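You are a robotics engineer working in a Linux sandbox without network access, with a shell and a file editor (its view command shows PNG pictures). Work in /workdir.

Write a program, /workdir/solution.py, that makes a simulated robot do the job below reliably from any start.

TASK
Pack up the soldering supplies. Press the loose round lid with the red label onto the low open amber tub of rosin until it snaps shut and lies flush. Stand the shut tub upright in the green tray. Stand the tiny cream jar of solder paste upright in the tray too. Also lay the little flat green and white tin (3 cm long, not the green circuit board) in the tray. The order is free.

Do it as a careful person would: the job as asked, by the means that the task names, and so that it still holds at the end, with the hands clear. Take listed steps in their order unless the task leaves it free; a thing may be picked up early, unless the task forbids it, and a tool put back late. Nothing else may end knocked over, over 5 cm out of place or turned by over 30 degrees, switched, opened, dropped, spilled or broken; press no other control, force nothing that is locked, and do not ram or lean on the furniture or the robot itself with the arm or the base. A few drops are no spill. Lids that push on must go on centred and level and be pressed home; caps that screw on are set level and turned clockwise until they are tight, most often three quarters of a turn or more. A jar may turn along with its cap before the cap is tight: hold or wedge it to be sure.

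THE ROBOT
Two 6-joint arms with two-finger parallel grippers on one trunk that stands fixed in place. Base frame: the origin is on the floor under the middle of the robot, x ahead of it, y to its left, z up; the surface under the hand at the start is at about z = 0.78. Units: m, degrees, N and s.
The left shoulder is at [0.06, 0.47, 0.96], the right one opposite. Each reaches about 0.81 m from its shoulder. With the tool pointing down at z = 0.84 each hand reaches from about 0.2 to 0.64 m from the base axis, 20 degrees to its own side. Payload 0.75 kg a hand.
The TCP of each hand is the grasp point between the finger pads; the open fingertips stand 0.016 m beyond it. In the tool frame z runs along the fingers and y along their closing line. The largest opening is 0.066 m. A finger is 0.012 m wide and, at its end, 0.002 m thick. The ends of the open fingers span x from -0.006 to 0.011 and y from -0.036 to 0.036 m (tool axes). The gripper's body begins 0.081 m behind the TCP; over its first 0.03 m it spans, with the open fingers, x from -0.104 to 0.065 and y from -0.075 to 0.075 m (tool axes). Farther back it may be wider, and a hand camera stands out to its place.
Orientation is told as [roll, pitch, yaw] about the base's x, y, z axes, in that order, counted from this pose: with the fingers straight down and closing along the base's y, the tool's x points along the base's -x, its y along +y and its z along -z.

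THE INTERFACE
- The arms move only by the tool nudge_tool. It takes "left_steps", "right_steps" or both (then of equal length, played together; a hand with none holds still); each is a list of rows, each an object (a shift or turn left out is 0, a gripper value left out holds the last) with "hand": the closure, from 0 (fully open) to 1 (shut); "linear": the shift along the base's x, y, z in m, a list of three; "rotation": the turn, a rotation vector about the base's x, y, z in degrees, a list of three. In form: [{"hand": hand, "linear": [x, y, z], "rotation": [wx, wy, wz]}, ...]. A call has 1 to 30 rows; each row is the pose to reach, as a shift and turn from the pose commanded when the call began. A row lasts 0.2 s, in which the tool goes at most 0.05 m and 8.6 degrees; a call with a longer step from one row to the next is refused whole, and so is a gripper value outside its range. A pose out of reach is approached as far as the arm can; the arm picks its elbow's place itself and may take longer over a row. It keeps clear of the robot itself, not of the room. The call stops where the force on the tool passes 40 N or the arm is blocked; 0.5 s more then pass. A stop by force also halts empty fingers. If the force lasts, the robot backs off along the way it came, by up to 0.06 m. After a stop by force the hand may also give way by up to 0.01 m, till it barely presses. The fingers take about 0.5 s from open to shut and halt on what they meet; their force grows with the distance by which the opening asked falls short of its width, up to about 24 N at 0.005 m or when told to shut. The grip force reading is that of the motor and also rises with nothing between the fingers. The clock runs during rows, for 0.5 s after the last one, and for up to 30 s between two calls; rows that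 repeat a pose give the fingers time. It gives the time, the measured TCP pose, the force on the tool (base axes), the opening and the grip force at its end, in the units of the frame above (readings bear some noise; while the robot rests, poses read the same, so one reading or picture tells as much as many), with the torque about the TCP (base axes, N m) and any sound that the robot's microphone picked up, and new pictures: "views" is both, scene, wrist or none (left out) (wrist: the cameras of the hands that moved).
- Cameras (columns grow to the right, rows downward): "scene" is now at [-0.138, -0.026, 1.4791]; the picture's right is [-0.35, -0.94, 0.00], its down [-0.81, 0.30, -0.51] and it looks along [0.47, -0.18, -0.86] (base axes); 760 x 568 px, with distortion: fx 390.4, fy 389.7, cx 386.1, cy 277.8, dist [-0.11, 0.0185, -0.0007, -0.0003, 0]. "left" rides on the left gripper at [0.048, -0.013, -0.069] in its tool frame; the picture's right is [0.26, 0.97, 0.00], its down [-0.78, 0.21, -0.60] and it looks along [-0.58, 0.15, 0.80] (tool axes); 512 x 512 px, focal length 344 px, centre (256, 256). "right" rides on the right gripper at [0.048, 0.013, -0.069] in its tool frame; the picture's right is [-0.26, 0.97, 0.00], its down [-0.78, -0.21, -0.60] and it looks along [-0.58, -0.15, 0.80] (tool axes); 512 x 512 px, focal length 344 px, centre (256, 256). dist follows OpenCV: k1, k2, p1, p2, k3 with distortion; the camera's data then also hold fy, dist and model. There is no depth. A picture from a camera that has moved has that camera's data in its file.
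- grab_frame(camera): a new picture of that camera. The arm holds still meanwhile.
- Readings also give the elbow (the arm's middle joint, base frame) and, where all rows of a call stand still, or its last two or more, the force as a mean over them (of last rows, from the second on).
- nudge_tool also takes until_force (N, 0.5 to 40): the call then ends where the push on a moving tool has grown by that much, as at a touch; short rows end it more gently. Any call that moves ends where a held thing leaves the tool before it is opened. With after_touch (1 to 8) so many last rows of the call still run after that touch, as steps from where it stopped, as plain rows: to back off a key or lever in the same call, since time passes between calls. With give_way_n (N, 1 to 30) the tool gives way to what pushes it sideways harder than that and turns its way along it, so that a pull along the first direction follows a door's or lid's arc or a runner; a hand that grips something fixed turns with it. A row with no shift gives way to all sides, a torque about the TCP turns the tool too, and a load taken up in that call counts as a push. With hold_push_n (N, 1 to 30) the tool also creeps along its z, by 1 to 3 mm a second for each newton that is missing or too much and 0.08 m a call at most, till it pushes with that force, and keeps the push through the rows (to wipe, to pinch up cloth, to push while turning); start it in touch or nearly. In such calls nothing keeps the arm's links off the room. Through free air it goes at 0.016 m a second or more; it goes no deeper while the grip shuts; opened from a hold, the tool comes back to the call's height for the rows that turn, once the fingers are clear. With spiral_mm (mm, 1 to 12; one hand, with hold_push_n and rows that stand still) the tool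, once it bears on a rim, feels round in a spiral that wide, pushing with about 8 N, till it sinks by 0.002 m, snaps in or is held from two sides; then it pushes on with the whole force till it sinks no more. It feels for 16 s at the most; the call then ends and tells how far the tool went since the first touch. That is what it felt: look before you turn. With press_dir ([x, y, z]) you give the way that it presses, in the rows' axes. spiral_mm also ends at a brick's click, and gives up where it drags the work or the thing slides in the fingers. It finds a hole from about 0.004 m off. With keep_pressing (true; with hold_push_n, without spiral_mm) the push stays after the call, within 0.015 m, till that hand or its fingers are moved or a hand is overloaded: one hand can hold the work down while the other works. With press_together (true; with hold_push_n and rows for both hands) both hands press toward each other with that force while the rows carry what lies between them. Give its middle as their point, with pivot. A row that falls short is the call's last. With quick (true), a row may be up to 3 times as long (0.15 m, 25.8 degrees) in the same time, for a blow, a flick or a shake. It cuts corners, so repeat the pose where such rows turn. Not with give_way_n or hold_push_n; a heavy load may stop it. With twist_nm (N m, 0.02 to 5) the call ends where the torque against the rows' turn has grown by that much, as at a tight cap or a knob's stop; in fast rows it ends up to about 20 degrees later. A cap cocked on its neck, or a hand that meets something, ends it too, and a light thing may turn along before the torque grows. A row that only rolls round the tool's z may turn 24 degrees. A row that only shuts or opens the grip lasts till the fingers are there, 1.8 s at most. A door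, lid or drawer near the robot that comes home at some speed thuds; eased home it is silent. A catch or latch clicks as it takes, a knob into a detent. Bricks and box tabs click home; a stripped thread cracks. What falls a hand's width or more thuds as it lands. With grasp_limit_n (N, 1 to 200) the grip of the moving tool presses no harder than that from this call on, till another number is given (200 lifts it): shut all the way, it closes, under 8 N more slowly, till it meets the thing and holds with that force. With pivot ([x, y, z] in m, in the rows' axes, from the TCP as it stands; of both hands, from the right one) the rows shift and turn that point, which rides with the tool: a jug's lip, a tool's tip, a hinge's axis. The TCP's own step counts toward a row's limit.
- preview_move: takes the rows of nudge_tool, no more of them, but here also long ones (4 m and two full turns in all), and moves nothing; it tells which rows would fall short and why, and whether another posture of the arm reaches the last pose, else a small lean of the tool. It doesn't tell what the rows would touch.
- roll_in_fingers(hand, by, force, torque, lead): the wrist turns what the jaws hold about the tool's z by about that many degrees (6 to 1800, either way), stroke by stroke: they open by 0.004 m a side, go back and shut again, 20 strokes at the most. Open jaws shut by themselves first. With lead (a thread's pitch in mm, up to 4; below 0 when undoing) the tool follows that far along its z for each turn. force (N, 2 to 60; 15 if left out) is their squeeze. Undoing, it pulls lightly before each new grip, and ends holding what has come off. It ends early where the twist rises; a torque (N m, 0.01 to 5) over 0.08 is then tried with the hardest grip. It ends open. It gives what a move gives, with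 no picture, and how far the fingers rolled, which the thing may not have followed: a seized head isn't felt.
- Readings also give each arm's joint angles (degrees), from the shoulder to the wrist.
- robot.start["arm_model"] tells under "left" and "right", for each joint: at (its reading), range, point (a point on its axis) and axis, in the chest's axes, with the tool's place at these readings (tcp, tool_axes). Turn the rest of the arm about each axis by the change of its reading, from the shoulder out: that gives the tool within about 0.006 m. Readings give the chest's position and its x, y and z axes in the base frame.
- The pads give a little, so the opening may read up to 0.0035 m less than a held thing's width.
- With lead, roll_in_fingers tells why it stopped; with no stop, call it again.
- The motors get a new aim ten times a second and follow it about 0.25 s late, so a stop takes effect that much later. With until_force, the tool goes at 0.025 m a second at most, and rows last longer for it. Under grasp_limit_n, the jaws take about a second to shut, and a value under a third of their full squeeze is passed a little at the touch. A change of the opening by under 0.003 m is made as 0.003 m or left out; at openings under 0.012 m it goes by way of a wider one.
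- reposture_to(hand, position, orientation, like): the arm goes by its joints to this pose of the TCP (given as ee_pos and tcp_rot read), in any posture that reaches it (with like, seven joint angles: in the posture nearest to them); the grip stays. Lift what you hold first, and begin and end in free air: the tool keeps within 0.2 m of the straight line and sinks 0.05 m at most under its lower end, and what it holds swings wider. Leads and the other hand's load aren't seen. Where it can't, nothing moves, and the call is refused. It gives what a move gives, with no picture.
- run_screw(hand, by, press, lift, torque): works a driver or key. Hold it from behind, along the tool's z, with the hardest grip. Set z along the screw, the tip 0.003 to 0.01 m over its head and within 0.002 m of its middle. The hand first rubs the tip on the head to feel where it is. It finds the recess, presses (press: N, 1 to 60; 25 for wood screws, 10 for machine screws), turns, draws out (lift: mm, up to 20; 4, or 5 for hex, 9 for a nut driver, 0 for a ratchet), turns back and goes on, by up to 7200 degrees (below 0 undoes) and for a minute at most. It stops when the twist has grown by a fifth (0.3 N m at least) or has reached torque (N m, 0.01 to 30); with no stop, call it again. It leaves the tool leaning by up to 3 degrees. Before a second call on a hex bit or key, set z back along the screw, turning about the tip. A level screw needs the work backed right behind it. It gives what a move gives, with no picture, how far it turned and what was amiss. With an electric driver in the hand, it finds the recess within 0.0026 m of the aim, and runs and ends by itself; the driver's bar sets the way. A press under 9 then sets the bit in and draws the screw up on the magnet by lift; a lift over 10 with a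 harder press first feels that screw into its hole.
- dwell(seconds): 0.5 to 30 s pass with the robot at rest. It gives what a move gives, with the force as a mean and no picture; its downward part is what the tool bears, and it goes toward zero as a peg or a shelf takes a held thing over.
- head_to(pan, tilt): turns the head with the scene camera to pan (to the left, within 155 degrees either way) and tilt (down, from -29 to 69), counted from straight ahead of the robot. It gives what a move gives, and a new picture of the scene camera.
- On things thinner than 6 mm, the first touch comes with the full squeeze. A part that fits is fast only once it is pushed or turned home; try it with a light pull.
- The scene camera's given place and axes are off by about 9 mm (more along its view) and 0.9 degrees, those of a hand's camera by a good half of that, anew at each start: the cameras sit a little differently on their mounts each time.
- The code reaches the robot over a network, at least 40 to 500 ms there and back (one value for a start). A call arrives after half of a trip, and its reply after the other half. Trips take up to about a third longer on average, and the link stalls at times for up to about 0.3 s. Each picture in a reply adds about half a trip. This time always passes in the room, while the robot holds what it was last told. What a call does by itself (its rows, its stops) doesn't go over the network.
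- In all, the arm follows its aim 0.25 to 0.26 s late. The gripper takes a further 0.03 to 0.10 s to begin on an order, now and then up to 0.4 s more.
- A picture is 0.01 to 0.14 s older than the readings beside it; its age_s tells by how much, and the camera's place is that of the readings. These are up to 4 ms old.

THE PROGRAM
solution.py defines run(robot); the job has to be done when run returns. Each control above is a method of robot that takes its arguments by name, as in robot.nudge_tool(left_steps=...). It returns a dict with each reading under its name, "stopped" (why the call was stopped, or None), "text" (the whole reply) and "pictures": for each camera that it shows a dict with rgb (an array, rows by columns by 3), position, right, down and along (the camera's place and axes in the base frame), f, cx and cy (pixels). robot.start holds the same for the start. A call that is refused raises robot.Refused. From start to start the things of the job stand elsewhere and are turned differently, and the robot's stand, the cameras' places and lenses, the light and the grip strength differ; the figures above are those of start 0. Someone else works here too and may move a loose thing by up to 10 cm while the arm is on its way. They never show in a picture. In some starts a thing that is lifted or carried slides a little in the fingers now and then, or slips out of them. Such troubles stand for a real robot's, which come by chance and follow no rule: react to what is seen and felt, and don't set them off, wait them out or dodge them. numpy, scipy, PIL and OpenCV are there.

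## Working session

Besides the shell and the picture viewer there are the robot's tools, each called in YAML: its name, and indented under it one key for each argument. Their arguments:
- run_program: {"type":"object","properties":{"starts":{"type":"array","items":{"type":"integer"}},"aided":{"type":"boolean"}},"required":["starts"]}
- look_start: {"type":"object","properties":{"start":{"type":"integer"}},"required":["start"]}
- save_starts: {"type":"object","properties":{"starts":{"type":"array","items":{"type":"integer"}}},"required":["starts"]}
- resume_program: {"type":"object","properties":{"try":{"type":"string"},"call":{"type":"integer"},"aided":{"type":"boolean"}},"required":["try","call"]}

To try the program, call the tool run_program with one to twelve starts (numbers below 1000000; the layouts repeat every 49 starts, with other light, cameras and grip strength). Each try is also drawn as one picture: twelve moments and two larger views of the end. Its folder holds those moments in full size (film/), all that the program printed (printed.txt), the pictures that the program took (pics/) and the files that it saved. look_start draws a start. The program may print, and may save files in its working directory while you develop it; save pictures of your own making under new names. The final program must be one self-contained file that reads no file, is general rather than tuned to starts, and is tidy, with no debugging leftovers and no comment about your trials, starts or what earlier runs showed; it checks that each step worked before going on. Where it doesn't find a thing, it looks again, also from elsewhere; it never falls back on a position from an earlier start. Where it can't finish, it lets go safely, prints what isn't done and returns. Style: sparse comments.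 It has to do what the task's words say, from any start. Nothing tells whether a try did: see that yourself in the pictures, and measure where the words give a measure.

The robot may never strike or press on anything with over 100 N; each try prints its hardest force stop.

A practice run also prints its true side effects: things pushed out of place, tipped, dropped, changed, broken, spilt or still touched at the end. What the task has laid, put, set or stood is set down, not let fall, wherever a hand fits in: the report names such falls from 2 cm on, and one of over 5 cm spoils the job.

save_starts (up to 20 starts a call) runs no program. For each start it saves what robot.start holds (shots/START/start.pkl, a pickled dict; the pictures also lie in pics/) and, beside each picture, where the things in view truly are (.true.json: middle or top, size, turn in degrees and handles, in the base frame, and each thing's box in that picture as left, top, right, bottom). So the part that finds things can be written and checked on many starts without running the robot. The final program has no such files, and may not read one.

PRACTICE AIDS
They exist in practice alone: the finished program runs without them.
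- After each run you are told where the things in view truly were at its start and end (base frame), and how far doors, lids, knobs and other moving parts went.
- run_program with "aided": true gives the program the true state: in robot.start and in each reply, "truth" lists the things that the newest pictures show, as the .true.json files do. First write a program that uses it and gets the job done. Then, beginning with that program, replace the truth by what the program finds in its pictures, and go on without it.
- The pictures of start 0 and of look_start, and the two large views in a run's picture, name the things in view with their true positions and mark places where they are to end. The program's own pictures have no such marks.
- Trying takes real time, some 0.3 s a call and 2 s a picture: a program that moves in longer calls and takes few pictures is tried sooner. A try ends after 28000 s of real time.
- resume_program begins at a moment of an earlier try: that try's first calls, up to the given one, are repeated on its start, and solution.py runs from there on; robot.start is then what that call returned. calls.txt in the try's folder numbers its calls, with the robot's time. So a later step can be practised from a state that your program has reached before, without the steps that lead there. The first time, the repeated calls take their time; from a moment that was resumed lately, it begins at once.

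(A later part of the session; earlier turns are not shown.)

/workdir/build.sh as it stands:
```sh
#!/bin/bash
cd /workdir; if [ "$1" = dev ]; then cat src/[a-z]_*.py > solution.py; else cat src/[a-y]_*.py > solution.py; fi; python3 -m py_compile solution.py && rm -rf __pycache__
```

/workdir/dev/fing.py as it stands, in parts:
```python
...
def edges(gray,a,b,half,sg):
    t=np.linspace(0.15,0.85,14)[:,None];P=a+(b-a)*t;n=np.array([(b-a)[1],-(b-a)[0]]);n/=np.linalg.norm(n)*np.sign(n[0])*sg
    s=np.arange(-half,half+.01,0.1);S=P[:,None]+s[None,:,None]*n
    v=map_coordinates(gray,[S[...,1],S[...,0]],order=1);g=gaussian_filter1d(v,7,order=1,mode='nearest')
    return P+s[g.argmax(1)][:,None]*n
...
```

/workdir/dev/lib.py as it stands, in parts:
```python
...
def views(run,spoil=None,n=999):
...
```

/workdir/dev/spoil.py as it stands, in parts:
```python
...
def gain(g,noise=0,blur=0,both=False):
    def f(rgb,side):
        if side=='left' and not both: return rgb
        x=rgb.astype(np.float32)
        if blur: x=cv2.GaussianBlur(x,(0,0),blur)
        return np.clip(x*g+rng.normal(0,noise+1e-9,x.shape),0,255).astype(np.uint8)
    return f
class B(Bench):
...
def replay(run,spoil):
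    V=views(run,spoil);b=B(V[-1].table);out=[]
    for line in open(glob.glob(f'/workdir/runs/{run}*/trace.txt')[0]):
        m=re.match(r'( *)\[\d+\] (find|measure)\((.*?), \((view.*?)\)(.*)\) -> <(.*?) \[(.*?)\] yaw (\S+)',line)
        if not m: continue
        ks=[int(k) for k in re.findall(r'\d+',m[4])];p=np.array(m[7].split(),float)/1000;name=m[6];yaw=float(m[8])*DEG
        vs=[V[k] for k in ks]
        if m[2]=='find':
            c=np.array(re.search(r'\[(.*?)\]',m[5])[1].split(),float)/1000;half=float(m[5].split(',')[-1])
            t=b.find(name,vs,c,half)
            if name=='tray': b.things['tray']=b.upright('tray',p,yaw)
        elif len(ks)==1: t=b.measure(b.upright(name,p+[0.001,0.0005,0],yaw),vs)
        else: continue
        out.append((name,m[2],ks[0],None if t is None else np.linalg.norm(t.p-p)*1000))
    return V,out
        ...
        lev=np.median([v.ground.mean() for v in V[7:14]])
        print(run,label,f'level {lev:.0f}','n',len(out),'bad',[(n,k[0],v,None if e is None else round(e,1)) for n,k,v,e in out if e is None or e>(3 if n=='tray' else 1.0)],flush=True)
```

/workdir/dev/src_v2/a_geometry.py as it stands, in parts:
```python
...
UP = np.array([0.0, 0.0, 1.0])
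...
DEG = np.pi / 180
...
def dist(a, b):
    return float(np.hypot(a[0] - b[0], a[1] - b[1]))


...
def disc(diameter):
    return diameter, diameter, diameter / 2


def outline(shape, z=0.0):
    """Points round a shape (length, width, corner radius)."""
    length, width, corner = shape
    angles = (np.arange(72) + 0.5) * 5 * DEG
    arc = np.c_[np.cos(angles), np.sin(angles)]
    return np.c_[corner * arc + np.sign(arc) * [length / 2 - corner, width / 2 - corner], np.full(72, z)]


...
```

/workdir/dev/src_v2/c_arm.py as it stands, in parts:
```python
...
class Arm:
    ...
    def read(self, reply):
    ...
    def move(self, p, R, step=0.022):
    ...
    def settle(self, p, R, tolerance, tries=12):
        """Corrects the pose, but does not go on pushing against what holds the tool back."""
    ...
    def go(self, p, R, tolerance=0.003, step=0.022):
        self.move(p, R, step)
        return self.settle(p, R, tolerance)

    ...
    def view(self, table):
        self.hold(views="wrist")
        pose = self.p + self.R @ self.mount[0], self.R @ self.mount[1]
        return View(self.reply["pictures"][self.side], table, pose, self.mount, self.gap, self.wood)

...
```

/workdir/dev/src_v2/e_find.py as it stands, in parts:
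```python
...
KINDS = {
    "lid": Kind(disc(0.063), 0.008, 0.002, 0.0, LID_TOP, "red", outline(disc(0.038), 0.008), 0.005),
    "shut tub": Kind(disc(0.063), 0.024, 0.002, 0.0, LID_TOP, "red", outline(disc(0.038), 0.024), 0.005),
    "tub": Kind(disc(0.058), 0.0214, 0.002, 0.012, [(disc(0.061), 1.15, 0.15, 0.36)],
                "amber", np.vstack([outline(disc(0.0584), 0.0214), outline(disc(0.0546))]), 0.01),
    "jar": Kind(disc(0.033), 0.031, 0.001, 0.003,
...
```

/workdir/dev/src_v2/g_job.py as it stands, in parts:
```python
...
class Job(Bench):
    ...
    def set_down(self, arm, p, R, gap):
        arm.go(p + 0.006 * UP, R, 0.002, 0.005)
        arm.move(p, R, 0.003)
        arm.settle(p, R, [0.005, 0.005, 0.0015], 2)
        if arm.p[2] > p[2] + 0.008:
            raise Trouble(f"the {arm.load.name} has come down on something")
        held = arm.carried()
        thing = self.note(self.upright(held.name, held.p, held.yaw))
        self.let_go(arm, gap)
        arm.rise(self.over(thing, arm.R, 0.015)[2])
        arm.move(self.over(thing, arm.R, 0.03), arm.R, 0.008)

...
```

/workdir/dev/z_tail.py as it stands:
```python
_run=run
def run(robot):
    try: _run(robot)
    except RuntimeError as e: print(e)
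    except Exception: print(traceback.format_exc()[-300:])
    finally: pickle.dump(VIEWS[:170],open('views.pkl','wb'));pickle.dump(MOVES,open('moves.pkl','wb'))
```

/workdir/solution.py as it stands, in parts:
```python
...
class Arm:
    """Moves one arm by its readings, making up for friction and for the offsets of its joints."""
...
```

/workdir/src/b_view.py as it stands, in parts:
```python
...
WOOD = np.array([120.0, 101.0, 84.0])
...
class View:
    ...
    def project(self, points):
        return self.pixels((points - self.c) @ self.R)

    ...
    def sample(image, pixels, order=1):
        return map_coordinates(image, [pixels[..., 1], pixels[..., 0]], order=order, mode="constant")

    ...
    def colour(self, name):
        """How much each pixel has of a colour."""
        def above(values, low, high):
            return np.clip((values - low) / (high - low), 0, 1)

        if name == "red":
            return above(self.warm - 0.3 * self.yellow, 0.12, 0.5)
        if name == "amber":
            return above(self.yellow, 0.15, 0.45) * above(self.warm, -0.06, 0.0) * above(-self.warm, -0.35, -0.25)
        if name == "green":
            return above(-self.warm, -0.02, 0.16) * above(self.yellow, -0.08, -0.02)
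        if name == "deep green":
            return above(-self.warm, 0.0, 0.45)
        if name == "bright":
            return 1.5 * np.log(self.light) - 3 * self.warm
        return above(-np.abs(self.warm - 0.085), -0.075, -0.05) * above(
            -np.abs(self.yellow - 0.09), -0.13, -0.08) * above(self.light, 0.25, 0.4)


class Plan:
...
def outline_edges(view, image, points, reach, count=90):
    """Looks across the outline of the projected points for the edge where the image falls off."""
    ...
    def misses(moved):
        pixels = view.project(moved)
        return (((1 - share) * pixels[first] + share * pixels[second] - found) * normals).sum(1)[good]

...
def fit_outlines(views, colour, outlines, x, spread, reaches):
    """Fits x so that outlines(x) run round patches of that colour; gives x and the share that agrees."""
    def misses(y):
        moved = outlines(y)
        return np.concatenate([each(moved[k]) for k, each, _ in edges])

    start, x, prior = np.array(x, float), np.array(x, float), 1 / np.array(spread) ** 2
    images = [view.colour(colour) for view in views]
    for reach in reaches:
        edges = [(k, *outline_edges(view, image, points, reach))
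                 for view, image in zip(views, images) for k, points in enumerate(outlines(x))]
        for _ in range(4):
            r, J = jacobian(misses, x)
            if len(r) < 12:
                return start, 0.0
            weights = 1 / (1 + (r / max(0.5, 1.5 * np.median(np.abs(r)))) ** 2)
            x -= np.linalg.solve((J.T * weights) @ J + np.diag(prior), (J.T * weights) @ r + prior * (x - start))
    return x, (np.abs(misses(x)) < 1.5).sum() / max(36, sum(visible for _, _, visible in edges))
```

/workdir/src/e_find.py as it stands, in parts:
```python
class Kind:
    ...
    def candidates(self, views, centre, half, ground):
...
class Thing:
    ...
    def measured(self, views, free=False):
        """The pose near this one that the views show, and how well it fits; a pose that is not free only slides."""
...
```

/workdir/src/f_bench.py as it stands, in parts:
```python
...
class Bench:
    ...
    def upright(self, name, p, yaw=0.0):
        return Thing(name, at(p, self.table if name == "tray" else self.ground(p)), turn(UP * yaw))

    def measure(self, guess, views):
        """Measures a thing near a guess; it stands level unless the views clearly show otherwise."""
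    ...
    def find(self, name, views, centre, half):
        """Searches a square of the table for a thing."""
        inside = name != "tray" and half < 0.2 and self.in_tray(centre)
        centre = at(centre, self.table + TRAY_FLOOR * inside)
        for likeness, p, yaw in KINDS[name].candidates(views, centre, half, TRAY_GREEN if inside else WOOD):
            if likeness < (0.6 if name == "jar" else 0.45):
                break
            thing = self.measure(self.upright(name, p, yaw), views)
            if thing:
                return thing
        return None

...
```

```bash
cd /workdir && python3 - <<'EOF'
def rep(p,a,b):
    s=open(p).read();assert s.count(a)==1,(p,a,s.count(a));open(p,'w').write(s.replace(a,b))
rep('src/f_bench.py','if likeness < (0.6 if name == "jar" else 0.45):','if likeness < 0.45:')
rep('src/g_job.py','''        arm.go(p + 0.006 * UP, R, 0.002, 0.005)
        arm.move(p, R, 0.003)
        arm.settle(p, R, [0.005, 0.005, 0.0015], 2)
''','''        p = p + 0.001 * UP
        arm.go(p + 0.006 * UP, R, 0.002, 0.005)
        arm.move(p, R, 0.003)
        arm.settle(p, R, [0.005, 0.005, 0.0015], 2)
''')
rep('dev/spoil.py',"None if t is None else np.linalg.norm(t.p-p)*1000))","None if t is None else float(np.linalg.norm(t.p-p)*1000),'' if t is None else f'z{(t.p[2]-p[2])*1000:.0f} l{t.lean/DEG:.0f}'))")
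rep('dev/spoil.py',"[(n,k[0],v,None if e is None else round(e,1)) for n,k,v,e in out","[(n,k[0],v,None if e is None else round(e,1),z) for n,k,v,e,z in out")
EOF
L="[('same',gain(1)),('x1.5',gain(1.5)),('x2',gain(2.0)),('x0.4',gain(0.4,2)),('blur',gain(1,1,1.5))]"
(python3 dev/spoil.py "$L" 036_start228 029_start16 029_start4 036_start175 > /tmp/o1 2>&1 &  python3 dev/spoil.py "$L" 036_start216 029_start13 029_start18 036_start131 >/tmp/o2 2>&1; wait); cat /tmp/o1 /tmp/o2
```

```text
036_start228 same level 103 n 26 bad []
036_start228 x1.5 level 153 n 26 bad []
036_start228 x2 level 198 n 26 bad [('jar', 'f', 14, None, '')]
036_start228 x0.4 level 42 n 26 bad []
036_start228 blur level 103 n 26 bad [('tin', 'f', 26, 1.2, 'z-0 l0'), ('tin', 'f', 38, 3.3, 'z-3 l20')]
029_start16 same level 95 n 26 bad []
029_start16 x1.5 level 141 n 26 bad []
029_start16 x2 level 183 n 26 bad []
029_start16 x0.4 level 38 n 26 bad []
029_start16 blur level 95 n 26 bad [('tin', 'f', 26, 2.2, 'z-2 l19'), ('tin', 'f', 38, 2.0, 'z-1 l19')]
029_start4 same level 89 n 26 bad []
029_start4 x1.5 level 133 n 26 bad []
029_start4 x2 level 174 n 26 bad [('jar', 'f', 14, None, ''), ('jar', 'f', 26, 6.8, 'z4 l13'), ('shut tub', 'm', 36, 5.2, 'z-5 l1')]
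029_start4 x0.4 level 36 n 26 bad []
029_start4 blur level 89 n 26 bad [('tin', 'f', 26, 1.8, 'z0 l18'), ('tin', 'f', 38, 1.8, 'z0 l19')]
036_start175 same level 104 n 29 bad []
036_start175 x1.5 level 153 n 29 bad []
036_start175 x2 level 197 n 29 bad [('jar', 'f', 41, None, ''), ('tin', 'f', 41, 2.3, 'z1 l26'), ('shut tub', 'f', 41, None, '')]
036_start175 x0.4 level 42 n 29 bad []
036_start175 blur level 104 n 29 bad [('tin', 'f', 29, 2.3, 'z-1 l21'), ('tin', 'f', 41, 2.2, 'z1 l22')]
036_start216 same level 94 n 26 bad []
036_start216 x1.5 level 139 n 26 bad []
036_start216 x2 level 178 n 26 bad [('tub', 'f', 14, 1.8, 'z0 l0')]
036_start216 x0.4 level 38 n 26 bad []
036_start216 blur level 94 n 26 bad []
029_start13 same level 101 n 26 bad []
029_start13 x1.5 level 147 n 26 bad []
029_start13 x2 level 185 n 26 bad [('jar', 'f', 14, None, '')]
029_start13 x0.4 level 41 n 26 bad []
029_start13 blur level 100 n 26 bad [('tin', 'f', 26, 2.9, 'z2 l14')]
029_start18 same level 93 n 29 bad []
029_start18 x1.5 level 138 n 29 bad []
029_start18 x2 level 178 n 29 bad [('jar', 'm', 20, 8.6, 'z4 l18'), ('shut tub', 'm', 39, None, ''), ('shut tub', 'm', 40, None, '')]
029_start18 x0.4 level 38 n 29 bad []
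029_start18 blur level 93 n 29 bad []
036_start131 same level 59 n 26 bad []
036_start131 x1.5 level 88 n 26 bad []
036_start131 x2 level 117 n 26 bad []
036_start131 x0.4 level 24 n 26 bad []
036_start131 blur level 59 n 26 bad [('tin', 'f', 26, 2.4, 'z-2 l20'), ('tin', 'f', 38, 2.5, 'z-2 l20')]
```

```bash
cd /workdir && cat > /tmp/t3.py <<'EOF'
import sys;runs=sys.argv[1:];sys.argv=['x','[]']
exec(open('/workdir/dev/spoil.py').read())
def resid(t,v):
    m,_=outline_edges(v,v.colour(t.kind.colour),t.kind.edges[0]@t.R.T+t.p,0.001)
    return np.median(m(t.kind.edges[0]@t.R.T+t.p))
for run in runs:
  for lab,sp in (('same',gain(1)),('b1',gain(1,1,1.0)),('b1.5',gain(1,1,1.5))):
    V=views(run,sp);b=B(V[-1].table);T=[]
    for line in open(glob.glob(f'/workdir/runs/{run}*/trace.txt')[0]):
        m=re.match(r'( *)\[\d+\] (find)\((.*?), \((view.*?)\)(.*)\) -> <(.*?) \[(.*?)\] yaw (\S+)',line)
        if not m: continue
        ks=[int(k) for k in re.findall(r'\d+',m[4])];p=np.array(m[7].split(),float)/1000;name=m[6];yaw=float(m[8])*DEG
        if name=='tray': b.things['tray']=b.upright('tray',p,yaw)
        if name=='tray' or len(ks)!=2: continue
        vs=[V[k] for k in ks];t,a=b.upright(name,p,yaw).measured(vs)
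        T.append(f'{name[:3]} {a:.2f} {resid(t,vs[0]):.1f} {resid(t,vs[1]):.1f};')
    print(run,lab,*T[-3:],flush=True)
EOF
(python3 /tmp/t3.py 036_start228 029_start16 029_start4 036_start175 > /tmp/o1 2>&1 &  python3 /tmp/t3.py 036_start216 029_start13 029_start18 036_start131 >/tmp/o2 2>&1; wait); cat /tmp/o1 /tmp/o2
cat > /tmp/t4.py <<'EOF'
exec(open('/workdir/dev/lib.py').read())
for run in ['036_start175','036_start228','036_start117','036_start224','029_start4','029_start13']:
    V=views(run,n=14);o=[]
    for side in ('left','right'):
        im=np.median([v.rgb[...,1] for v in V if v.side==side],0).astype(np.float32)
        r=[]
        for s in (0.01,2.0):
            g=cv2.GaussianBlur(im,(0,0),s);m=np.hypot(cv2.Sobel(g,-1,1,0,ksize=1),cv2.Sobel(g,-1,0,1,ksize=1));r.append(np.percentile(m[150:400],99.7))
        k=(r[0]/r[1])**2;o.append(np.sqrt(4/(k-1)))
    print(run,np.round(o,2))
EOF
python3 /tmp/t4.py
```

```text
036_start228 same jar 1.00 -0.1 -0.0; tin 0.83 1.0 1.0; shu 1.00 0.2 0.1;
036_start228 b1 jar 1.00 -0.1 0.1; tin 0.72 1.3 1.1; shu 1.00 0.4 0.2;
036_start228 b1.5 jar 1.00 -0.1 0.1; tin 0.66 1.3 1.3; shu 1.00 0.4 0.3;
029_start16 same jar 0.99 0.0 0.1; tin 0.89 0.7 0.7; shu 1.00 0.2 0.2;
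029_start16 b1 jar 1.00 0.1 0.1; tin 0.79 1.0 1.0; shu 1.00 0.3 0.4;
029_start16 b1.5 jar 0.99 0.1 0.0; tin 0.71 1.2 1.1; shu 1.00 0.4 0.4;
029_start4 same jar 0.94 -0.3 -0.4; tin 0.84 0.8 0.9; shu 1.00 -0.0 0.3;
029_start4 b1 jar 0.96 -0.4 -0.5; tin 0.78 1.1 1.1; shu 1.00 0.1 0.4;
029_start4 b1.5 jar 0.99 -0.6 -0.7; tin 0.74 1.2 1.2; shu 1.00 0.1 0.4;
036_start175 same jar 0.98 -0.2 0.1; tin 0.79 1.2 1.0; shu 1.00 0.3 0.4;
036_start175 b1 jar 0.99 -0.1 0.1; tin 0.71 1.3 1.1; shu 1.00 0.5 0.4;
036_start175 b1.5 jar 0.98 -0.1 0.1; tin 0.64 1.4 1.3; shu 1.00 0.6 0.4;
036_start216 same jar 0.98 -0.1 0.2; tin 0.87 0.7 0.7; shu 1.00 -0.1 0.1;
036_start216 b1 jar 0.95 -0.1 0.2; tin 0.84 1.0 0.9; shu 1.00 0.0 0.2;
036_start216 b1.5 jar 0.92 -0.0 0.1; tin 0.77 1.2 1.1; shu 1.00 0.1 0.3;
029_start13 same jar 0.99 0.1 0.4; tin 0.88 0.8 0.7; shu 1.00 0.2 0.0;
029_start13 b1 jar 1.00 0.2 0.4; tin 0.82 1.0 1.0; shu 1.00 0.4 0.1;
029_start13 b1.5 jar 1.00 0.1 0.4; tin 0.78 1.2 1.1; shu 1.00 0.4 0.2;
029_start18 same jar 0.97 0.0 0.3; tin 0.87 0.6 0.7; shu 1.00 -0.0 -0.1;
029_start18 b1 jar 0.99 0.1 0.3; tin 0.86 0.8 1.0; shu 1.00 0.1 -0.0;
029_start18 b1.5 jar 0.98 0.1 0.4; tin 0.79 1.1 1.2; shu 1.00 0.3 0.1;
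036_start131 same jar 0.93 -0.1 -0.2; tin 0.85 1.0 0.9; shu 1.00 0.1 0.2;
036_start131 b1 jar 0.94 -0.2 -0.3; tin 0.78 1.2 1.0; shu 1.00 0.1 0.4;
036_start131 b1.5 jar 0.95 -0.4 -0.4; tin 0.72 1.3 1.2; shu 1.00 0.3 0.4;
036_start175 [ 1.21  1.04]
036_start228 [ 0.78  0.96]
036_start117 [ 0.82  0.83]
036_start224 [ 0.82  0.84]
029_start4 [ 1.    0.77]
029_start13 [ 0.96  0.8 ]
```

```bash
cd /workdir && python3 - <<'EOF'
def rep(p,a,b):
    s=open(p).read();assert s.count(a)==1,(p,a,s.count(a));open(p,'w').write(s.replace(a,b))
rep('src/b_view.py','''    return x, (np.abs(misses(x)) < 1.5).sum() / max(36, sum(visible for _, _, visible in edges))
''','''    r = misses(x)
    blur = np.clip(np.median(r), -1, 1)
    return x, (np.abs(r - blur) < 1.5).sum() / max(36, sum(visible for _, _, visible in edges))
''')
EOF
(python3 /tmp/t3.py 036_start228 029_start16 029_start4 036_start175 > /tmp/o1 2>&1 &  python3 /tmp/t3.py 036_start216 029_start13 029_start18 036_start131 >/tmp/o2 2>&1; wait); cat /tmp/o1 /tmp/o2 | awk '{print $1,$2,$4,$8,$12}' | paste - - -
L="[('same',gain(1)),('x1.7',gain(1.7)),('blur',gain(1,1,1.5))]"
(python3 dev/spoil.py "$L" 036_start228 029_start16 029_start4 036_start175 > /tmp/o1 2>&1 &  python3 dev/spoil.py "$L" 036_start216 029_start13 029_start18 036_start131 >/tmp/o2 2>&1; wait); cat /tmp/o1 /tmp/o2 | grep -v "bad \[\]"
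(python3 /tmp/t2.py 036_start228 029_start4 036_start131  > /tmp/o1 2>&1 &  python3 /tmp/t2.py 029_start12 029_start18 036_start175 >/tmp/o2 2>&1; wait); cat /tmp/o1 /tmp/o2 | grep -o "0\.[0-9]*ACC\[[^]]*\]" | sort | uniq -c | sort -k2 | tail
```

```text
036_start228 same 1.00 1.00 1.00	036_start228 b1 1.00 1.00 1.00	036_start228 b1.5 1.00 1.00 1.00
029_start16 same 0.99 0.97 1.00	029_start16 b1 0.99 1.00 1.00	029_start16 b1.5 0.98 1.00 1.00
029_start4 same 0.94 1.00 1.00	029_start4 b1 0.96 1.00 1.00	029_start4 b1.5 0.98 1.00 1.00
036_start175 same 0.97 1.00 1.00	036_start175 b1 0.98 1.00 1.00	036_start175 b1.5 0.98 1.00 1.00
036_start216 same 0.97 0.92 1.00	036_start216 b1 0.95 1.00 1.00	036_start216 b1.5 0.90 1.00 1.00
029_start13 same 0.99 0.99 1.00	029_start13 b1 0.97 1.00 1.00	029_start13 b1.5 0.99 1.00 1.00
029_start18 same 0.98 0.88 1.00	029_start18 b1 0.99 1.00 1.00	029_start18 b1.5 0.98 1.00 1.00
036_start131 same 0.93 1.00 1.00	036_start131 b1 0.93 1.00 1.00	036_start131 b1.5 0.95 1.00 1.00
036_start228 x1.7 level 173 n 26 bad [('jar', 'f', 14, 1.3, 'z-0 l0')]
029_start4 x1.7 level 150 n 26 bad [('jar', 'f', 14, None, '')]
029_start18 x1.7 level 155 n 29 bad [('jar', 'm', 20, 9.0, 'z4 l19')]
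      6 0.40ACC[ 590.  119.  780.]
      1 0.41ACC[ 588. -309.  780.]
      6 0.41ACC[ 599.  131.  776.]
      3 0.42ACC[ 654.  128.  780.]
      3 0.43ACC[ 654.  128.  780.]
      3 0.43ACC[ 744.  113.  780.]
      3 0.45ACC[ 744.  113.  780.]
      3 0.46ACC[761. -46. 780.]
      1 0.50ACC[ 305.   22.  780.]
```

```bash
cd /workdir && cat > dev/z_glare.py <<'EOF'
_read=Arm.read
def read(self,reply):
    pic=(reply.get('pictures') or {}).get('right')
    if pic is not None and self.side=='right': pic['rgb']=np.clip(np.asarray(pic['rgb'])*1.9,0,255).astype(np.uint8)
    _read(self,reply)
Arm.read=read
EOF
cat dev/z_head.py dev/z_tail.py dev/z_glare.py > src/z_dev.py; ./build.sh dev; tail -8 solution.py
```

```text
    except Exception: print(traceback.format_exc()[-300:])
    finally: pickle.dump(VIEWS[:170],open('views.pkl','wb'));pickle.dump(MOVES,open('moves.pkl','wb'))
_read=Arm.read
def read(self,reply):
    pic=(reply.get('pictures') or {}).get('right')
    if pic is not None and self.side=='right': pic['rgb']=np.clip(np.asarray(pic['rgb'])*1.9,0,255).astype(np.uint8)
    _read(self,reply)
Arm.read=read
```

run_program:
  starts: [4,18,228]
  aided: true

```text
start 4: the program ran to its end; ended at 691 s after 250 calls; force stops 0; side effects: none; picture: runs/037_start4/film.png
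truly, at the start (base frame, m): rosin tub middle [0.271, -0.124, 0.791], turned 98.0 degrees; solder wick tin middle [0.377, -0.06, 0.783], turned 32.0 degrees; finished tray top [0.414, -0.227, 0.784], turned -4.0 degrees; solder paste jar middle [0.25, -0.04, 0.795], turned -90.0 degrees; tray for finished repairs middle [0.414, -0.227, 0.793], turned -4.0 degrees; lid middle [0.28, 0.1, 0.784], turned -90.0 degrees; lid middle [0.25, -0.04, 0.807], turned -90.0 degrees; soldering iron middle [0.515, 0.076, 0.811], turned 0.0 degrees; iron rest middle [0.515, 0.085, 0.8], turned -90.0 degrees; speaker board middle [0.475, -0.05, 0.781], turned -90.0 degrees; yellow cloth middle [0.661, -0.284, 0.783], its own corners [[0.58, -0.212, 0.787], [0.59, -0.359, 0.783], [0.737, -0.354, 0.784], [0.724, -0.21, 0.783]], 100% lying open; brass wool middle [0.625, 0.05, 0.794]; brass wool pot middle [0.625, 0.05, 0.795], turned -90.0 degrees; spare battery middle [0.672, -0.125, 0.782], turned 94.0 degrees; screw dish middle [0.645, 0.15, 0.787], turned -90.0 degrees; iron cord middle [0.502, 0.348, 0.786]
truly, at the end (base frame, m): rosin tub middle [0.412, -0.183, 0.795], turned 82.0 degrees; solder wick tin middle [0.409, -0.244, 0.787], turned 61.0 degrees; finished tray top [0.41, -0.224, 0.784], turned -4.0 degrees; solder paste jar middle [0.408, -0.286, 0.799], turned -90.0 degrees; lid middle [0.408, -0.286, 0.811], turned -90.0 degrees; iron cord middle [0.502, 0.348, 0.786]; tray for finished repairs middle [0.41, -0.224, 0.793], turned -4.0 degrees; lid middle [0.412, -0.183, 0.804], turned -129.0 degrees; station heat knob middle [0.599, 0.364, 0.807], turned to -120.0 degrees (shut -120.0, open 120.0); SIM adapter middle [0.582, 0.373, 0.781], turned 4.0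 degrees; plastic card middle [0.615, 0.407, 0.78], turned -178.0 degrees; sticker film middle [0.628, 0.454, 0.781], turned -166.0 degrees; soldering station middle [0.638, 0.344, 0.805], turned -148.0 degrees; connector strip middle [0.669, 0.461, 0.781], turned -165.0 degrees; soldering iron middle [0.515, 0.076, 0.811], turned 0.0 degrees; lid middle [0.701, 0.394, 0.805], turned -90.0 degrees
truly, parts that move: station heat knob turns from -120 (shut) to 120 (open) degrees: -120 at the start, -120 to -120 on the way, -120 at the end
Trying again: the jar is not where it was.

start 18: the program ran to its end; ended at 1327 s after 480 calls; force stops 0; side effects: none; picture: runs/037_start18/film.png
truly, at the start (base frame, m): rosin tub middle [0.396, -0.035, 0.791], turned 58.0 degrees; solder wick tin middle [0.456, 0.113, 0.783], turned 52.0 degrees; finished tray top [0.461, -0.157, 0.784], turned 86.0 degrees; solder paste jar middle [0.3, 0.01, 0.795], turned -90.0 degrees; lid middle [0.3, 0.01, 0.807], turned -90.0 degrees; lid middle [0.33, 0.15, 0.784], turned -90.0 degrees; tray for finished repairs middle [0.461, -0.157, 0.793], turned 86.0 degrees; soldering iron middle [0.565, 0.126, 0.811], turned 0.0 degrees; speaker board middle [0.525, 0.0, 0.781], turned -90.0 degrees; iron rest middle [0.565, 0.135, 0.8], turned -90.0 degrees; brass wool middle [0.675, 0.1, 0.794]; brass wool pot middle [0.675, 0.1, 0.795], turned -90.0 degrees; yellow cloth middle [0.711, -0.234, 0.783], its own corners [[0.63, -0.162, 0.787], [0.64, -0.309, 0.783], [0.787, -0.304, 0.784], [0.774, -0.16, 0.783]], 100% lying open; iron cord middle [0.552, 0.398, 0.786]; screw dish middle [0.695, 0.2, 0.787], turned -90.0 degrees; spare battery middle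 [0.722, -0.075, 0.782], turned 94.0 degrees
truly, at the end (base frame, m): rosin tub middle [0.299, 0.006, 0.791], turned 77.0 degrees; solder wick tin middle [0.444, -0.156, 0.787], turned 22.0 degrees; finished tray top [0.461, -0.157, 0.784], turned 86.0 degrees; solder paste jar middle [0.398, -0.153, 0.799], turned -150.0 degrees; lid middle [0.398, -0.153, 0.811], turned -150.0 degrees; tray for finished repairs middle [0.461, -0.157, 0.793], turned 86.0 degrees; iron cord middle [0.552, 0.398, 0.786]; lid middle [0.299, 0.006, 0.8], turned -103.0 degrees; station heat knob middle [0.649, 0.414, 0.807], turned to -120.0 degrees (shut -120.0, open 120.0); SIM adapter middle [0.632, 0.423, 0.781], turned 4.0 degrees; plastic card middle [0.665, 0.457, 0.78], turned -178.0 degrees; speaker board middle [0.525, 0.0, 0.781], turned -90.0 degrees; soldering iron middle [0.565, 0.126, 0.811], turned 0.0 degrees; soldering station middle [0.688, 0.394, 0.805], turned -148.0 degrees; sticker film middle [0.678, 0.504, 0.781], turned -166.0 degrees; yellow cloth middle [0.711, -0.234, 0.783], its own corners [[0.63, -0.162, 0.787], [0.64, -0.309, 0.783], [0.787, -0.304, 0.784], [0.774, -0.16, 0.783]], 100% lying open
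truly, parts that move: station heat knob turns from -120 (shut) to 120 (open) degrees: -120 at the start, -120 to -120 on the way, -120 at the end
Trying again: the shut tub is not where it was.
Trying again: the shut tub is not where it was.
Trying again: the shut tub is not where it was.
Trying again: the shut tub is not where it was.
Trying again: the shut tub is not where it was.
Trying again: the shut tub is not where it was.
Trying again: the shut tub is not where it was.
Trying again: the shut tub is not where it was.
Trying again: the shut tub is not where it was.
Trying again: the shut tub is not where it was.
Trying again: the shut tub is not where it was.
Trying again: the shut tub is not where it was.
Trying again: the shut tub is not where it was.
dev cut-off

start 228: the program ran to its end; ended at 667 s after 287 calls; force stops 0; side effects: none; picture: runs/037_start228/film.png
truly, at the start (base frame, m): rosin tub middle [0.368, 0.009, 0.791], turned -117.0 degrees; solder wick tin middle [0.327, -0.064, 0.783], turned -139.0 degrees; finished tray top [0.337, -0.268, 0.784], turned 69.0 degrees; solder paste jar middle [0.25, -0.09, 0.795], turned -90.0 degrees; lid middle [0.25, -0.09, 0.807], turned -90.0 degrees; lid middle [0.28, 0.05, 0.784], turned -90.0 degrees; soldering iron middle [0.515, 0.026, 0.811], turned 0.0 degrees; speaker board middle [0.475, -0.1, 0.781], turned -90.0 degrees; iron rest middle [0.515, 0.035, 0.8], turned -90.0 degrees; tray for finished repairs middle [0.337, -0.268, 0.793], turned 69.0 degrees; brass wool middle [0.625, 0.0, 0.794]; yellow cloth middle [0.661, -0.334, 0.783], its own corners [[0.58, -0.262, 0.787], [0.59, -0.409, 0.783], [0.737, -0.404, 0.784], [0.724, -0.261, 0.783]], 100%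 lying open; brass wool pot middle [0.625, 0.0, 0.795], turned -90.0 degrees; screw dish middle [0.645, 0.1, 0.787], turned -90.0 degrees; iron cord middle [0.502, 0.298, 0.786]
truly, at the end (base frame, m): rosin tub middle [0.375, -0.279, 0.795], turned -150.0 degrees; solder wick tin middle [0.318, -0.26, 0.787], turned -169.0 degrees; finished tray top [0.336, -0.263, 0.784], turned 69.0 degrees; solder paste jar middle [0.277, -0.244, 0.799], turned -164.0 degrees; lid middle [0.375, -0.279, 0.804], turned -118.0 degrees; lid middle [0.277, -0.244, 0.811], turned -164.0 degrees; tray for finished repairs middle [0.336, -0.263, 0.793], turned 69.0 degrees; iron cord middle [0.502, 0.298, 0.786]; station heat knob middle [0.599, 0.314, 0.807], turned to -120.0 degrees (shut -120.0, open 120.0); SIM adapter middle [0.582, 0.323, 0.781], turned 4.0 degrees; plastic card middle [0.616, 0.356, 0.78], turned -178.0 degrees; sticker film middle [0.628, 0.404, 0.781], turned -166.0 degrees; SIM adapter middle [0.646, 0.446, 0.78], turned -147.0 degrees; soldering station middle [0.638, 0.294, 0.805], turned -148.0 degrees; connector strip middle [0.669, 0.411, 0.781], turned -165.0 degrees; yellow cloth middle [0.661, -0.334, 0.783], its own corners [[0.58, -0.262, 0.787], [0.59, -0.409, 0.783], [0.737, -0.404, 0.784], [0.724, -0.261, 0.783]], 100% lying open
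truly, parts that move: station heat knob turns from -120 (shut) to 120 (open) degrees: -120 at the start, -120 to -120 on the way, -120 at the end; station power switch turns from -10 (shut) to 10 (open) degrees: -10 at the start, -10 to -10 on the way, -10 at the end
Trying again: the jar is not where it was.
Trying again: the jar is not where it was.
```

```bash
cd /workdir && for d in runs/037*; do echo $d $(grep "<tray" $d/trace.txt | grep find | sed 's/^ *\(\[[0-9]*\]\).*<tray \[/\1/; s/ 7[78][0-9]\.[0-9 ]*\].*/;/' | head -9| tr '\n' ' '); grep -E "^\[.*pack\(|^\[.*shut\(" $d/trace.txt | head -8 | tr '\n' ' '; echo; done; grep -B3 "TROUBLE" runs/037_start18/trace.txt | head -12 | cut -c1-170;  grep -B4 "pick.*TROUBLE" runs/037_start228/trace.txt runs/037_start4/trace.txt | cut -c1-190
cat > /tmp/t.py <<'EOF'
exec(open('/workdir/dev/lib.py').read())
import re
ims=[]
for run in ['037_start18','037_start228','037_start4']:
    V=views(run,n=60)
    t=open(glob.glob(f'runs/{run}/trace.txt')[0]).read()
    ks=[int(k) for k in re.findall(r'measure\(.*\(view(\d+)\)\) -> None',t)]
    ks=sorted(set(k for k in ks if k<60))[:2];print(run,ks)
    ims+=[cv2.resize(V[k].rgb,(420,420)) for k in ks]
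while len(ims)%3: ims.append(ims[0]*0)
cv2.imwrite('/tmp/a.png',np.vstack([np.hstack(ims[i:i+3]) for i in range(0,len(ims),3)])[...,::-1])
EOF
python3 /tmp/t.py
```

```text
runs/037_start18 [44] 461.2 -153.4 ; [69] 461.8 -153.6 ; [131] 462.2 -153.4 ; [208] 461.4 -153. ; [212] 462.1 -153.4 ; [231] 461.3 -153.1 ; [235] 462.8 -153.6 ; [254] 463.5 -153.1 ; [258] 462.8 -153.5 ;
[44] pack(jar) [69] pack(tin) [131] shut() [187] pack(shut tub) [192] pack(shut tub) TROUBLE the shut tub is not where it was [212] pack(shut tub) [215] pack(shut tub) TROUBLE the shut tub is not where it was [235] pack(shut tub) 
runs/037_start228 [44] 341. -267.3 ; [48] 340.7 -266.9 ; [97] 341.1 -267.3 ; [101] 340.7 -267.1 ; [150] 340.9 -267.4 ; [175] 340.7 -267. ; [202] 339.8 -262.3 ; [284] 340. -262. ;
[78] pack(jar) [82] pack(jar) TROUBLE the jar is not where it was [131] pack(jar) [135] pack(jar) TROUBLE the jar is not where it was [150] pack(jar) [175] pack(tin) [202] shut() [257] pack(shut tub) 
runs/037_start4 [44] 418.7 -222.3 ; [48] 418.2 -222.2 ; [101] 418.1 -222.3 ; [127] 413.9 -219.7 ; [206] 414.1 -219.5 ; [220] 414.6 -219.5 ; [224] 414.1 -219.7 ; [243] 414.3 -219.6 ; [247] 414. -219.5 ;
[78] pack(jar) [101] pack(tin) [127] shut() [177] pack(shut tub) [224] pack(jar) [228] pack(jar) TROUBLE the jar is not where it was 
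   [192] measure(<shut tub [ 298.1    8.2  781.3] yaw 0 lean 0.0>, (view39)) -> None
   [192] cand (0.1607,[ 222.1   52.2  781.3],0)
  [192] find(shut tub, (view39), [ 298.1    8.2  781.3], 0.12) -> None
 [192] pick(right, shut tub) TROUBLE the shut tub is not where it was
[192] pack(shut tub) TROUBLE the shut tub is not where it was
--
   [215] measure(<shut tub [ 298.3    7.9  781.3] yaw 0 lean 0.0>, (view48)) -> None
   [215] cand (0.1426,[344.3 -16.1 781.3],0)
  [215] find(shut tub, (view48), [ 298.3    7.9  781.3], 0.12) -> None
 [215] pick(right, shut tub) TROUBLE the shut tub is not where it was
[215] pack(shut tub) TROUBLE the shut tub is not where it was
--
runs/037_start228/trace.txt-    [82] cand (0.4541,[ 746.4  193.7  780. ],0)
runs/037_start228/trace.txt-    [82] measure(<jar [ 746.4  193.7  780. ] yaw 0 lean 0.0>, (view36)) -> None
runs/037_start228/trace.txt-    [82] cand (0.4421,[ 681.4  181.7  780. ],0)
runs/037_start228/trace.txt-   [82] find(jar, (view36), [ 626.4  100.7  780. ], 0.12) -> None
runs/037_start228/trace.txt:  [82] pick(left, jar) TROUBLE the jar is not where it was
--
runs/037_start228/trace.txt-    [135] measure(<jar [ 618.    12.9  780. ] yaw 0 lean 0.0>, (view59)) -> None
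runs/037_start228/trace.txt-    [135] cand (0.4507,[ 748.   193.9  780. ],0)
runs/037_start228/trace.txt-    [135] measure(<jar [ 748.   193.9  780. ] yaw 0 lean 0.0>, (view59)) -> None
runs/037_start228/trace.txt-   [135] find(jar, (view59), [ 631.   100.9  780. ], 0.12) -> None
runs/037_start228/trace.txt:  [135] pick(left, jar) TROUBLE the jar is not where it was
--
runs/037_start4/trace.txt-    [228] cand (0.4592,[ 688.5  233.1  780. ],0)
runs/037_start4/trace.txt-    [228] measure(<jar [ 688.5  233.1  780. ] yaw 0 lean 0.0>, (view64)) -> None
runs/037_start4/trace.txt-    [228] cand (0.4059,[ 615.5  173.1  780. ],0)
runs/037_start4/trace.txt-   [228] find(jar, (view64), [ 616.5  155.1  798.4], 0.12) -> None
runs/037_start4/trace.txt:  [228] pick(left, jar) TROUBLE the jar is not where it was
037_start18 [39, 48]
037_start228 [36, 59]
037_start4 []
```

View /tmp/a.png

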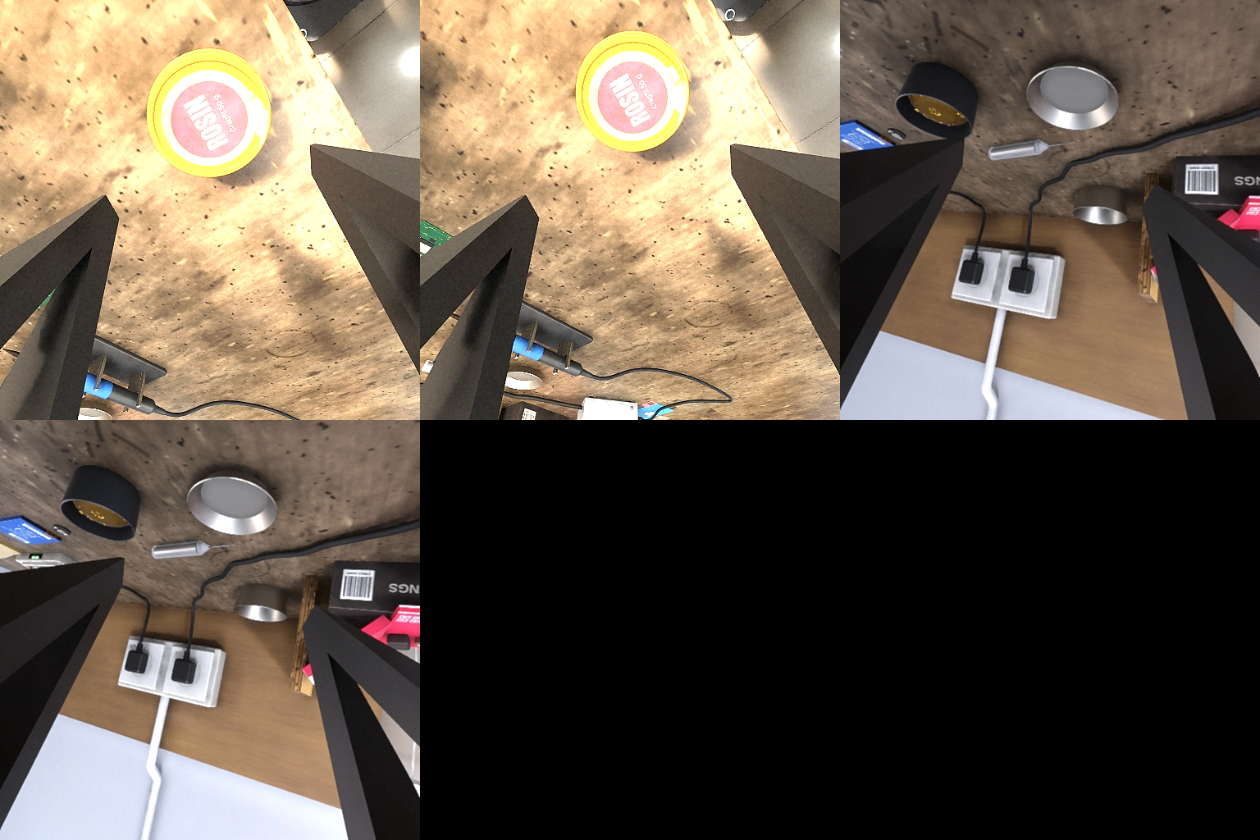

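```bash
cd /workdir && cat > /tmp/t.py <<'EOF'
import re,glob,collections,numpy as np
D=collections.defaultdict(list)
for f in glob.glob('runs/0[23][069]_*/trace.txt'):
    last=None
    for line in open(f):
        m=re.search(r'cand \(([-\d.]+)',line)
        if m: last=float(m[1])
        m=re.search(r'find\((.*?), \((.*?)\).*, ([\d.]+)\) -> <',line)
        if m: D[m[1],m[3],len(m[2].split(','))].append(last)
for k in sorted(D): print(k,len(D[k]),np.round(np.sort(D[k])[:5],2),np.round(np.median(D[k]),2))
exec(open('/workdir/dev/lib.py').read())
V=views('037_start18',n=50);v=V[39];p=np.array([.2981,.0082,.7813])
print(v.wood,v.white)
for d in (0.02,0.033,0.043,0.055,0.08):
    px=v.project(outline(disc(d),0.024)+p)
    print(d,[np.median(v.sample(v.rgb[...,k],px)) for k in range(3)],np.median(v.sample(v.warm,px)),np.median(v.sample(v.yellow,px)),np.median(v.sample(v.colour('red'),px)))
print(list(KINDS['shut tub'].candidates([v],p,0.03,WOOD)))
EOF
python3 /tmp/t.py
```

```text
('jar', '0.12', 2) 70 [0.63 0.63 0.63 0.64 0.66] 0.73
('jar', '0.34', 6) 26 [0.64 0.65 0.74 0.75 0.76] 0.79
('lid', '0.34', 6) 29 [0.7  0.74 0.79 0.79 0.79] 0.81
('shut tub', '0.12', 2) 20 [0.77 0.78 0.79 0.79 0.79] 0.81
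('tin', '0.12', 1) 1 [0.59] 0.59
('tin', '0.12', 2) 43 [0.62 0.63 0.64 0.65 0.65] 0.68
('tin', '0.34', 6) 29 [0.57 0.63 0.63 0.63 0.64] 0.69
('tray', '0.19', 2) 72 [0.52 0.52 0.53 0.62 0.62] 0.69
('tray', '0.34', 6) 29 [0.56 0.67 0.68 0.68 0.69] 0.72
('tub', '0.34', 6) 29 [0.5  0.51 0.52 0.53 0.64] 0.72
[ 209.  172.  130.] [ 136.61  140.74  155.22]
0.02 [np.float64(255.0), np.float64(220.5), np.float64(223.0)] 0.036970783 -0.047631614 0.0
0.033 [np.float64(255.0), np.float64(202.5), np.float64(208.5)] 0.096627116 -0.06325766 0.0
0.043 [np.float64(255.0), np.float64(255.0), np.float64(255.0)] -0.014475658 -0.047601856 0.0
0.055 [np.float64(255.0), np.float64(255.0), np.float64(113.0)] -0.014326849 0.32113472 0.0
0.08 [np.float64(254.0), np.float64(206.5), np.float64(155.5)] 0.06451341 0.09488974 0.0
[(np.float64(0.7110626883121596), array([ 0.3 ,  0.01,  0.78]), 0.0), (np.float64(0.028783134430293414), array([ 0.27,  0.02,  0.78]), 0.0), (np.float64(-0.023054372784552708), array([ 0.28, -0.02,  0.78]), 0.0), (np.float64(-0.06305917988906404), array([ 0.32,  0.03,  0.78]), 0.0)]
```

```bash
cd /workdir && python3 - <<'EOF'
def rep(p,a,b):
    s=open(p).read();assert s.count(a)==1,(p,a,s.count(a));open(p,'w').write(s.replace(a,b))
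rep('src/b_view.py','''            return above(self.warm - 0.3 * self.yellow, 0.12, 0.5)
''','''            return above(self.warm - 0.3 * self.yellow, 0.12 if self.white[0] > 180 else 0.02, 0.5)
''')
EOF
cat > /tmp/t5.py <<'EOF'
import sys;runs=sys.argv[1:];sys.argv=['x','[]']
exec(open('/workdir/dev/spoil.py').read())
for run in runs:
    V=views(run,n=20);b=B(V[-1].table);T=[];F=[];done=set()
    for line in open(glob.glob(f'/workdir/runs/{run}*/trace.txt')[0]):
        m=re.match(r'( *)\[\d+\] (find)\((.*?), \((view.*?)\)(.*)\) -> <(.*?) \[(.*?)\] yaw (\S+)',line)
        if not m: continue
        ks=[int(k) for k in re.findall(r'\d+',m[4])];p=np.array(m[7].split(),float)/1000;name=m[6];yaw=float(m[8])*DEG
        if ks[0]!=14: continue
        if name=='tray': b.things['tray']=b.upright('tray',p,yaw)
        vs=[V[k] for k in ks]
        for like,q,y in KINDS[name].candidates(vs,np.array([.42,-.04,b.table]),0.34,WOOD):
            if like<0.25: break
            if dist(q,p)<0.01: T.append(f'{name} {like:.2f}');continue
            t=b.measure(b.upright(name,q,y),vs)
            if t and dist(t.p,p)>0.01: F.append(f"{name} {like:.2f} {np.round(t.p*1000).astype(int)}")
    print(run,*T,'| false',*F,flush=True)
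EOF
R=($(ls runs | grep -E "^0(29|36)_" | grep -v 029_start20)); (python3 /tmp/t5.py ${R[@]:0:7} > /tmp/o1 2>&1 &  python3 /tmp/t5.py ${R[@]:7} >/tmp/o2 2>&1; wait); cat /tmp/o1 /tmp/o2 | tr -s ' '
```

```text
029_start12 tray 0.79 tin 0.67 lid 0.82 tub 0.74 | false tray 0.36 [ 344 -195 780]
029_start13 tray 0.76 jar 0.79 tin 0.66 lid 0.80 tub 0.72 | false tin 0.27 [529 -28 780]
029_start15 tray 0.76 jar 0.78 tin 0.69 lid 0.81 tub 0.72 | false tray 0.35 [ 388 -235 780] tin 0.29 [578 -32 780]
029_start16 tray 0.57 jar 0.83 tin 0.74 lid 0.81 tub 0.69 | false tray 0.35 [ 274 -185 780] tin 0.27 [530 -32 780]
029_start18 tray 0.73 jar 0.78 tin 0.70 lid 0.80 tub 0.77 | false tin 0.27 [ 530 28 775] tub 0.42 [ 698 96 790]
029_start19 tray 0.68 jar 0.79 tin 0.73 lid 0.83 tub 0.74 | false tray 0.30 [ 356 -270 780] tin 0.28 [531 -29 780]
029_start4 tray 0.77 jar 0.82 tin 0.69 lid 0.82 tub 0.74 | false tray 0.33 [ 417 -266 780] tin 0.26 [484 -20 775]
036_start117 tray 0.70 jar 0.76 tin 0.69 lid 0.70 tub 0.64 | false tin 0.27 [530 -28 780]
036_start131 tray 0.73 jar 0.80 tin 0.68 lid 0.83 tub 0.74 | false tray 0.35 [ 402 -260 780] jar 0.40 [ 590 119 780] tin 0.29 [479 -31 780]
036_start175 tray 0.73 jar 0.74 tin 0.63 lid 0.74 tub 0.69 | false
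036_start20 tray 0.70 jar 0.80 tin 0.71 lid 0.81 tub 0.52 | false tin 0.31 [579 -76 781]
036_start216 tray 0.69 jar 0.81 tin 0.69 lid 0.80 tub 0.51 | false tin 0.30 [580 -76 780]
036_start224 tray 0.74 jar 0.80 tin 0.71 lid 0.85 tub 0.79 | false tin 0.29 [ 530 21 780]
036_start228 tray 0.71 jar 0.80 tin 0.69 lid 0.82 tub 0.74 | false jar 0.41 [ 599 131 776] tin 0.27 [482 -77 781]
```

```bash
cd /workdir && cat > /tmp/t6.py <<'EOF'
import sys;runs=sys.argv[1:];sys.argv=['x','[]']
exec(open('/workdir/dev/spoil.py').read())
import copy
for run in runs:
    V=views(run,n=20);b=B(V[-1].table);T=[]
    for line in open(glob.glob(f'/workdir/runs/{run}*/trace.txt')[0]):
        m=re.match(r'( *)\[\d+\] (find)\((.*?), \((view.*?)\)(.*)\) -> <(.*?) \[(.*?)\] yaw (\S+)',line)
        if not m: continue
        ks=[int(k) for k in re.findall(r'\d+',m[4])];p=np.array(m[7].split(),float)/1000;name=m[6];yaw=float(m[8])*DEG
        if ks[0]!=14 or name not in('tub','tray'): continue
        vs=[V[k] for k in ks];T.append(name)
        for share in (1,0.7,0.5,0.3):
            k=copy.copy(KINDS[name]);k.height*=share
            c=list(k.candidates(vs,np.array([.42,-.04,b.table]),0.34,WOOD))
            tr=max([l for l,q,y in c if dist(q,p)<0.015]+[0]);fa=max([l for l,q,y in c if dist(q,p)>0.03]+[0])
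            T.append(f'{tr:.2f}/{fa:.2f}/{min(dist(q,p) for l,q,y in c)*1000:.0f}')
    print(run,*T,flush=True)
EOF
R=($(ls runs | grep -E "^0(29|36|20)_" | grep -v 029_start20)); (python3 /tmp/t6.py ${R[@]:0:10} > /tmp/o1 2>&1 &  python3 /tmp/t6.py ${R[@]:10} >/tmp/o2 2>&1; wait); cat /tmp/o1 /tmp/o2 | tr -s ' '
```

```text
020_start11 tray 0.68/0.44/4 0.70/0.45/4 0.69/0.44/2 0.69/0.44/2 tub 0.71/0.29/3 0.73/0.28/1 0.73/0.29/1 0.73/0.30/1
020_start3 tray 0.76/0.40/5 0.78/0.43/1 0.78/0.42/4 0.74/0.40/8 tub 0.70/0.44/3 0.71/0.45/1 0.72/0.45/2 0.72/0.45/2
020_start5 tray 0.71/0.36/2 0.70/0.35/2 0.70/0.34/3 0.69/0.33/3 tub 0.78/0.46/2 0.76/0.46/1 0.74/0.46/4 0.73/0.46/4
020_start7 tray 0.76/0.40/4 0.77/0.41/1 0.77/0.41/4 0.75/0.40/4 tub 0.72/0.40/3 0.74/0.40/1 0.74/0.43/2 0.75/0.49/2
020_start8 tray 0.80/0.42/6 0.81/0.44/2 0.80/0.43/2 0.77/0.42/6 tub 0.53/0.35/4 0.56/0.35/2 0.58/0.36/1 0.59/0.42/4
020_start9 tray 0.75/0.40/2 0.75/0.40/2 0.74/0.39/4 0.71/0.38/7 tub 0.78/0.49/3 0.77/0.49/2 0.72/0.49/4 0.69/0.49/4
029_start12 tray 0.79/0.42/1 0.81/0.43/3 0.81/0.43/3 0.78/0.41/7 tub 0.74/0.40/1 0.75/0.42/1 0.76/0.42/1 0.77/0.43/3
029_start13 tray 0.76/0.42/2 0.77/0.43/2 0.76/0.42/3 0.73/0.40/7 tub 0.72/0.43/1 0.70/0.41/1 0.67/0.39/3 0.64/0.38/6
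029_start15 tray 0.76/0.44/3 0.78/0.45/2 0.76/0.44/6 0.74/0.42/6 tub 0.72/0.29/4 0.73/0.29/1 0.73/0.30/2 0.74/0.30/2
029_start16 tray 0.57/0.35/1 0.58/0.36/3 0.58/0.37/3 0.58/0.38/5 tub 0.69/0.45/2 0.71/0.44/1 0.71/0.43/3 0.72/0.42/3
029_start18 tray 0.73/0.38/2 0.75/0.40/4 0.76/0.40/4 0.75/0.40/7 tub 0.77/0.44/1 0.76/0.44/1 0.75/0.44/3 0.73/0.45/1
029_start19 tray 0.68/0.36/4 0.69/0.37/0 0.68/0.36/4 0.67/0.36/4 tub 0.74/0.48/3 0.73/0.48/2 0.72/0.47/2 0.71/0.47/5
029_start4 tray 0.77/0.43/4 0.79/0.42/2 0.77/0.42/2 0.76/0.40/5 tub 0.74/0.45/1 0.76/0.43/2 0.76/0.43/2 0.76/0.48/2
036_start117 tray 0.70/0.39/5 0.70/0.38/1 0.68/0.38/1 0.66/0.36/5 tub 0.64/0.49/2 0.63/0.49/2 0.63/0.49/2 0.62/0.48/5
036_start131 tray 0.73/0.37/1 0.76/0.39/1 0.75/0.38/5 0.74/0.39/5 tub 0.74/0.43/2 0.75/0.43/1 0.73/0.47/1 0.73/0.54/4
036_start175 tray 0.73/0.37/5 0.75/0.41/1 0.75/0.41/1 0.72/0.43/3 tub 0.69/0.37/2 0.69/0.37/0 0.69/0.37/3 0.69/0.43/5
036_start20 tray 0.70/0.38/3 0.69/0.37/1 0.69/0.36/1 0.68/0.34/5 tub 0.52/0.28/4 0.61/0.27/4 0.67/0.28/4 0.70/0.33/2
036_start216 tray 0.69/0.36/3 0.69/0.35/2 0.68/0.34/2 0.68/0.34/5 tub 0.51/0.28/8 0.61/0.32/8 0.67/0.41/6 0.70/0.47/2
036_start224 tray 0.74/0.38/3 0.77/0.42/3 0.77/0.42/2 0.75/0.41/2 tub 0.79/0.46/2 0.78/0.46/1 0.77/0.45/4 0.76/0.45/5
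036_start228 tray 0.71/0.36/3 0.70/0.36/1 0.68/0.36/1 0.66/0.36/1 tub 0.74/0.47/1 0.72/0.48/1 0.67/0.49/3 0.64/0.50/1
```

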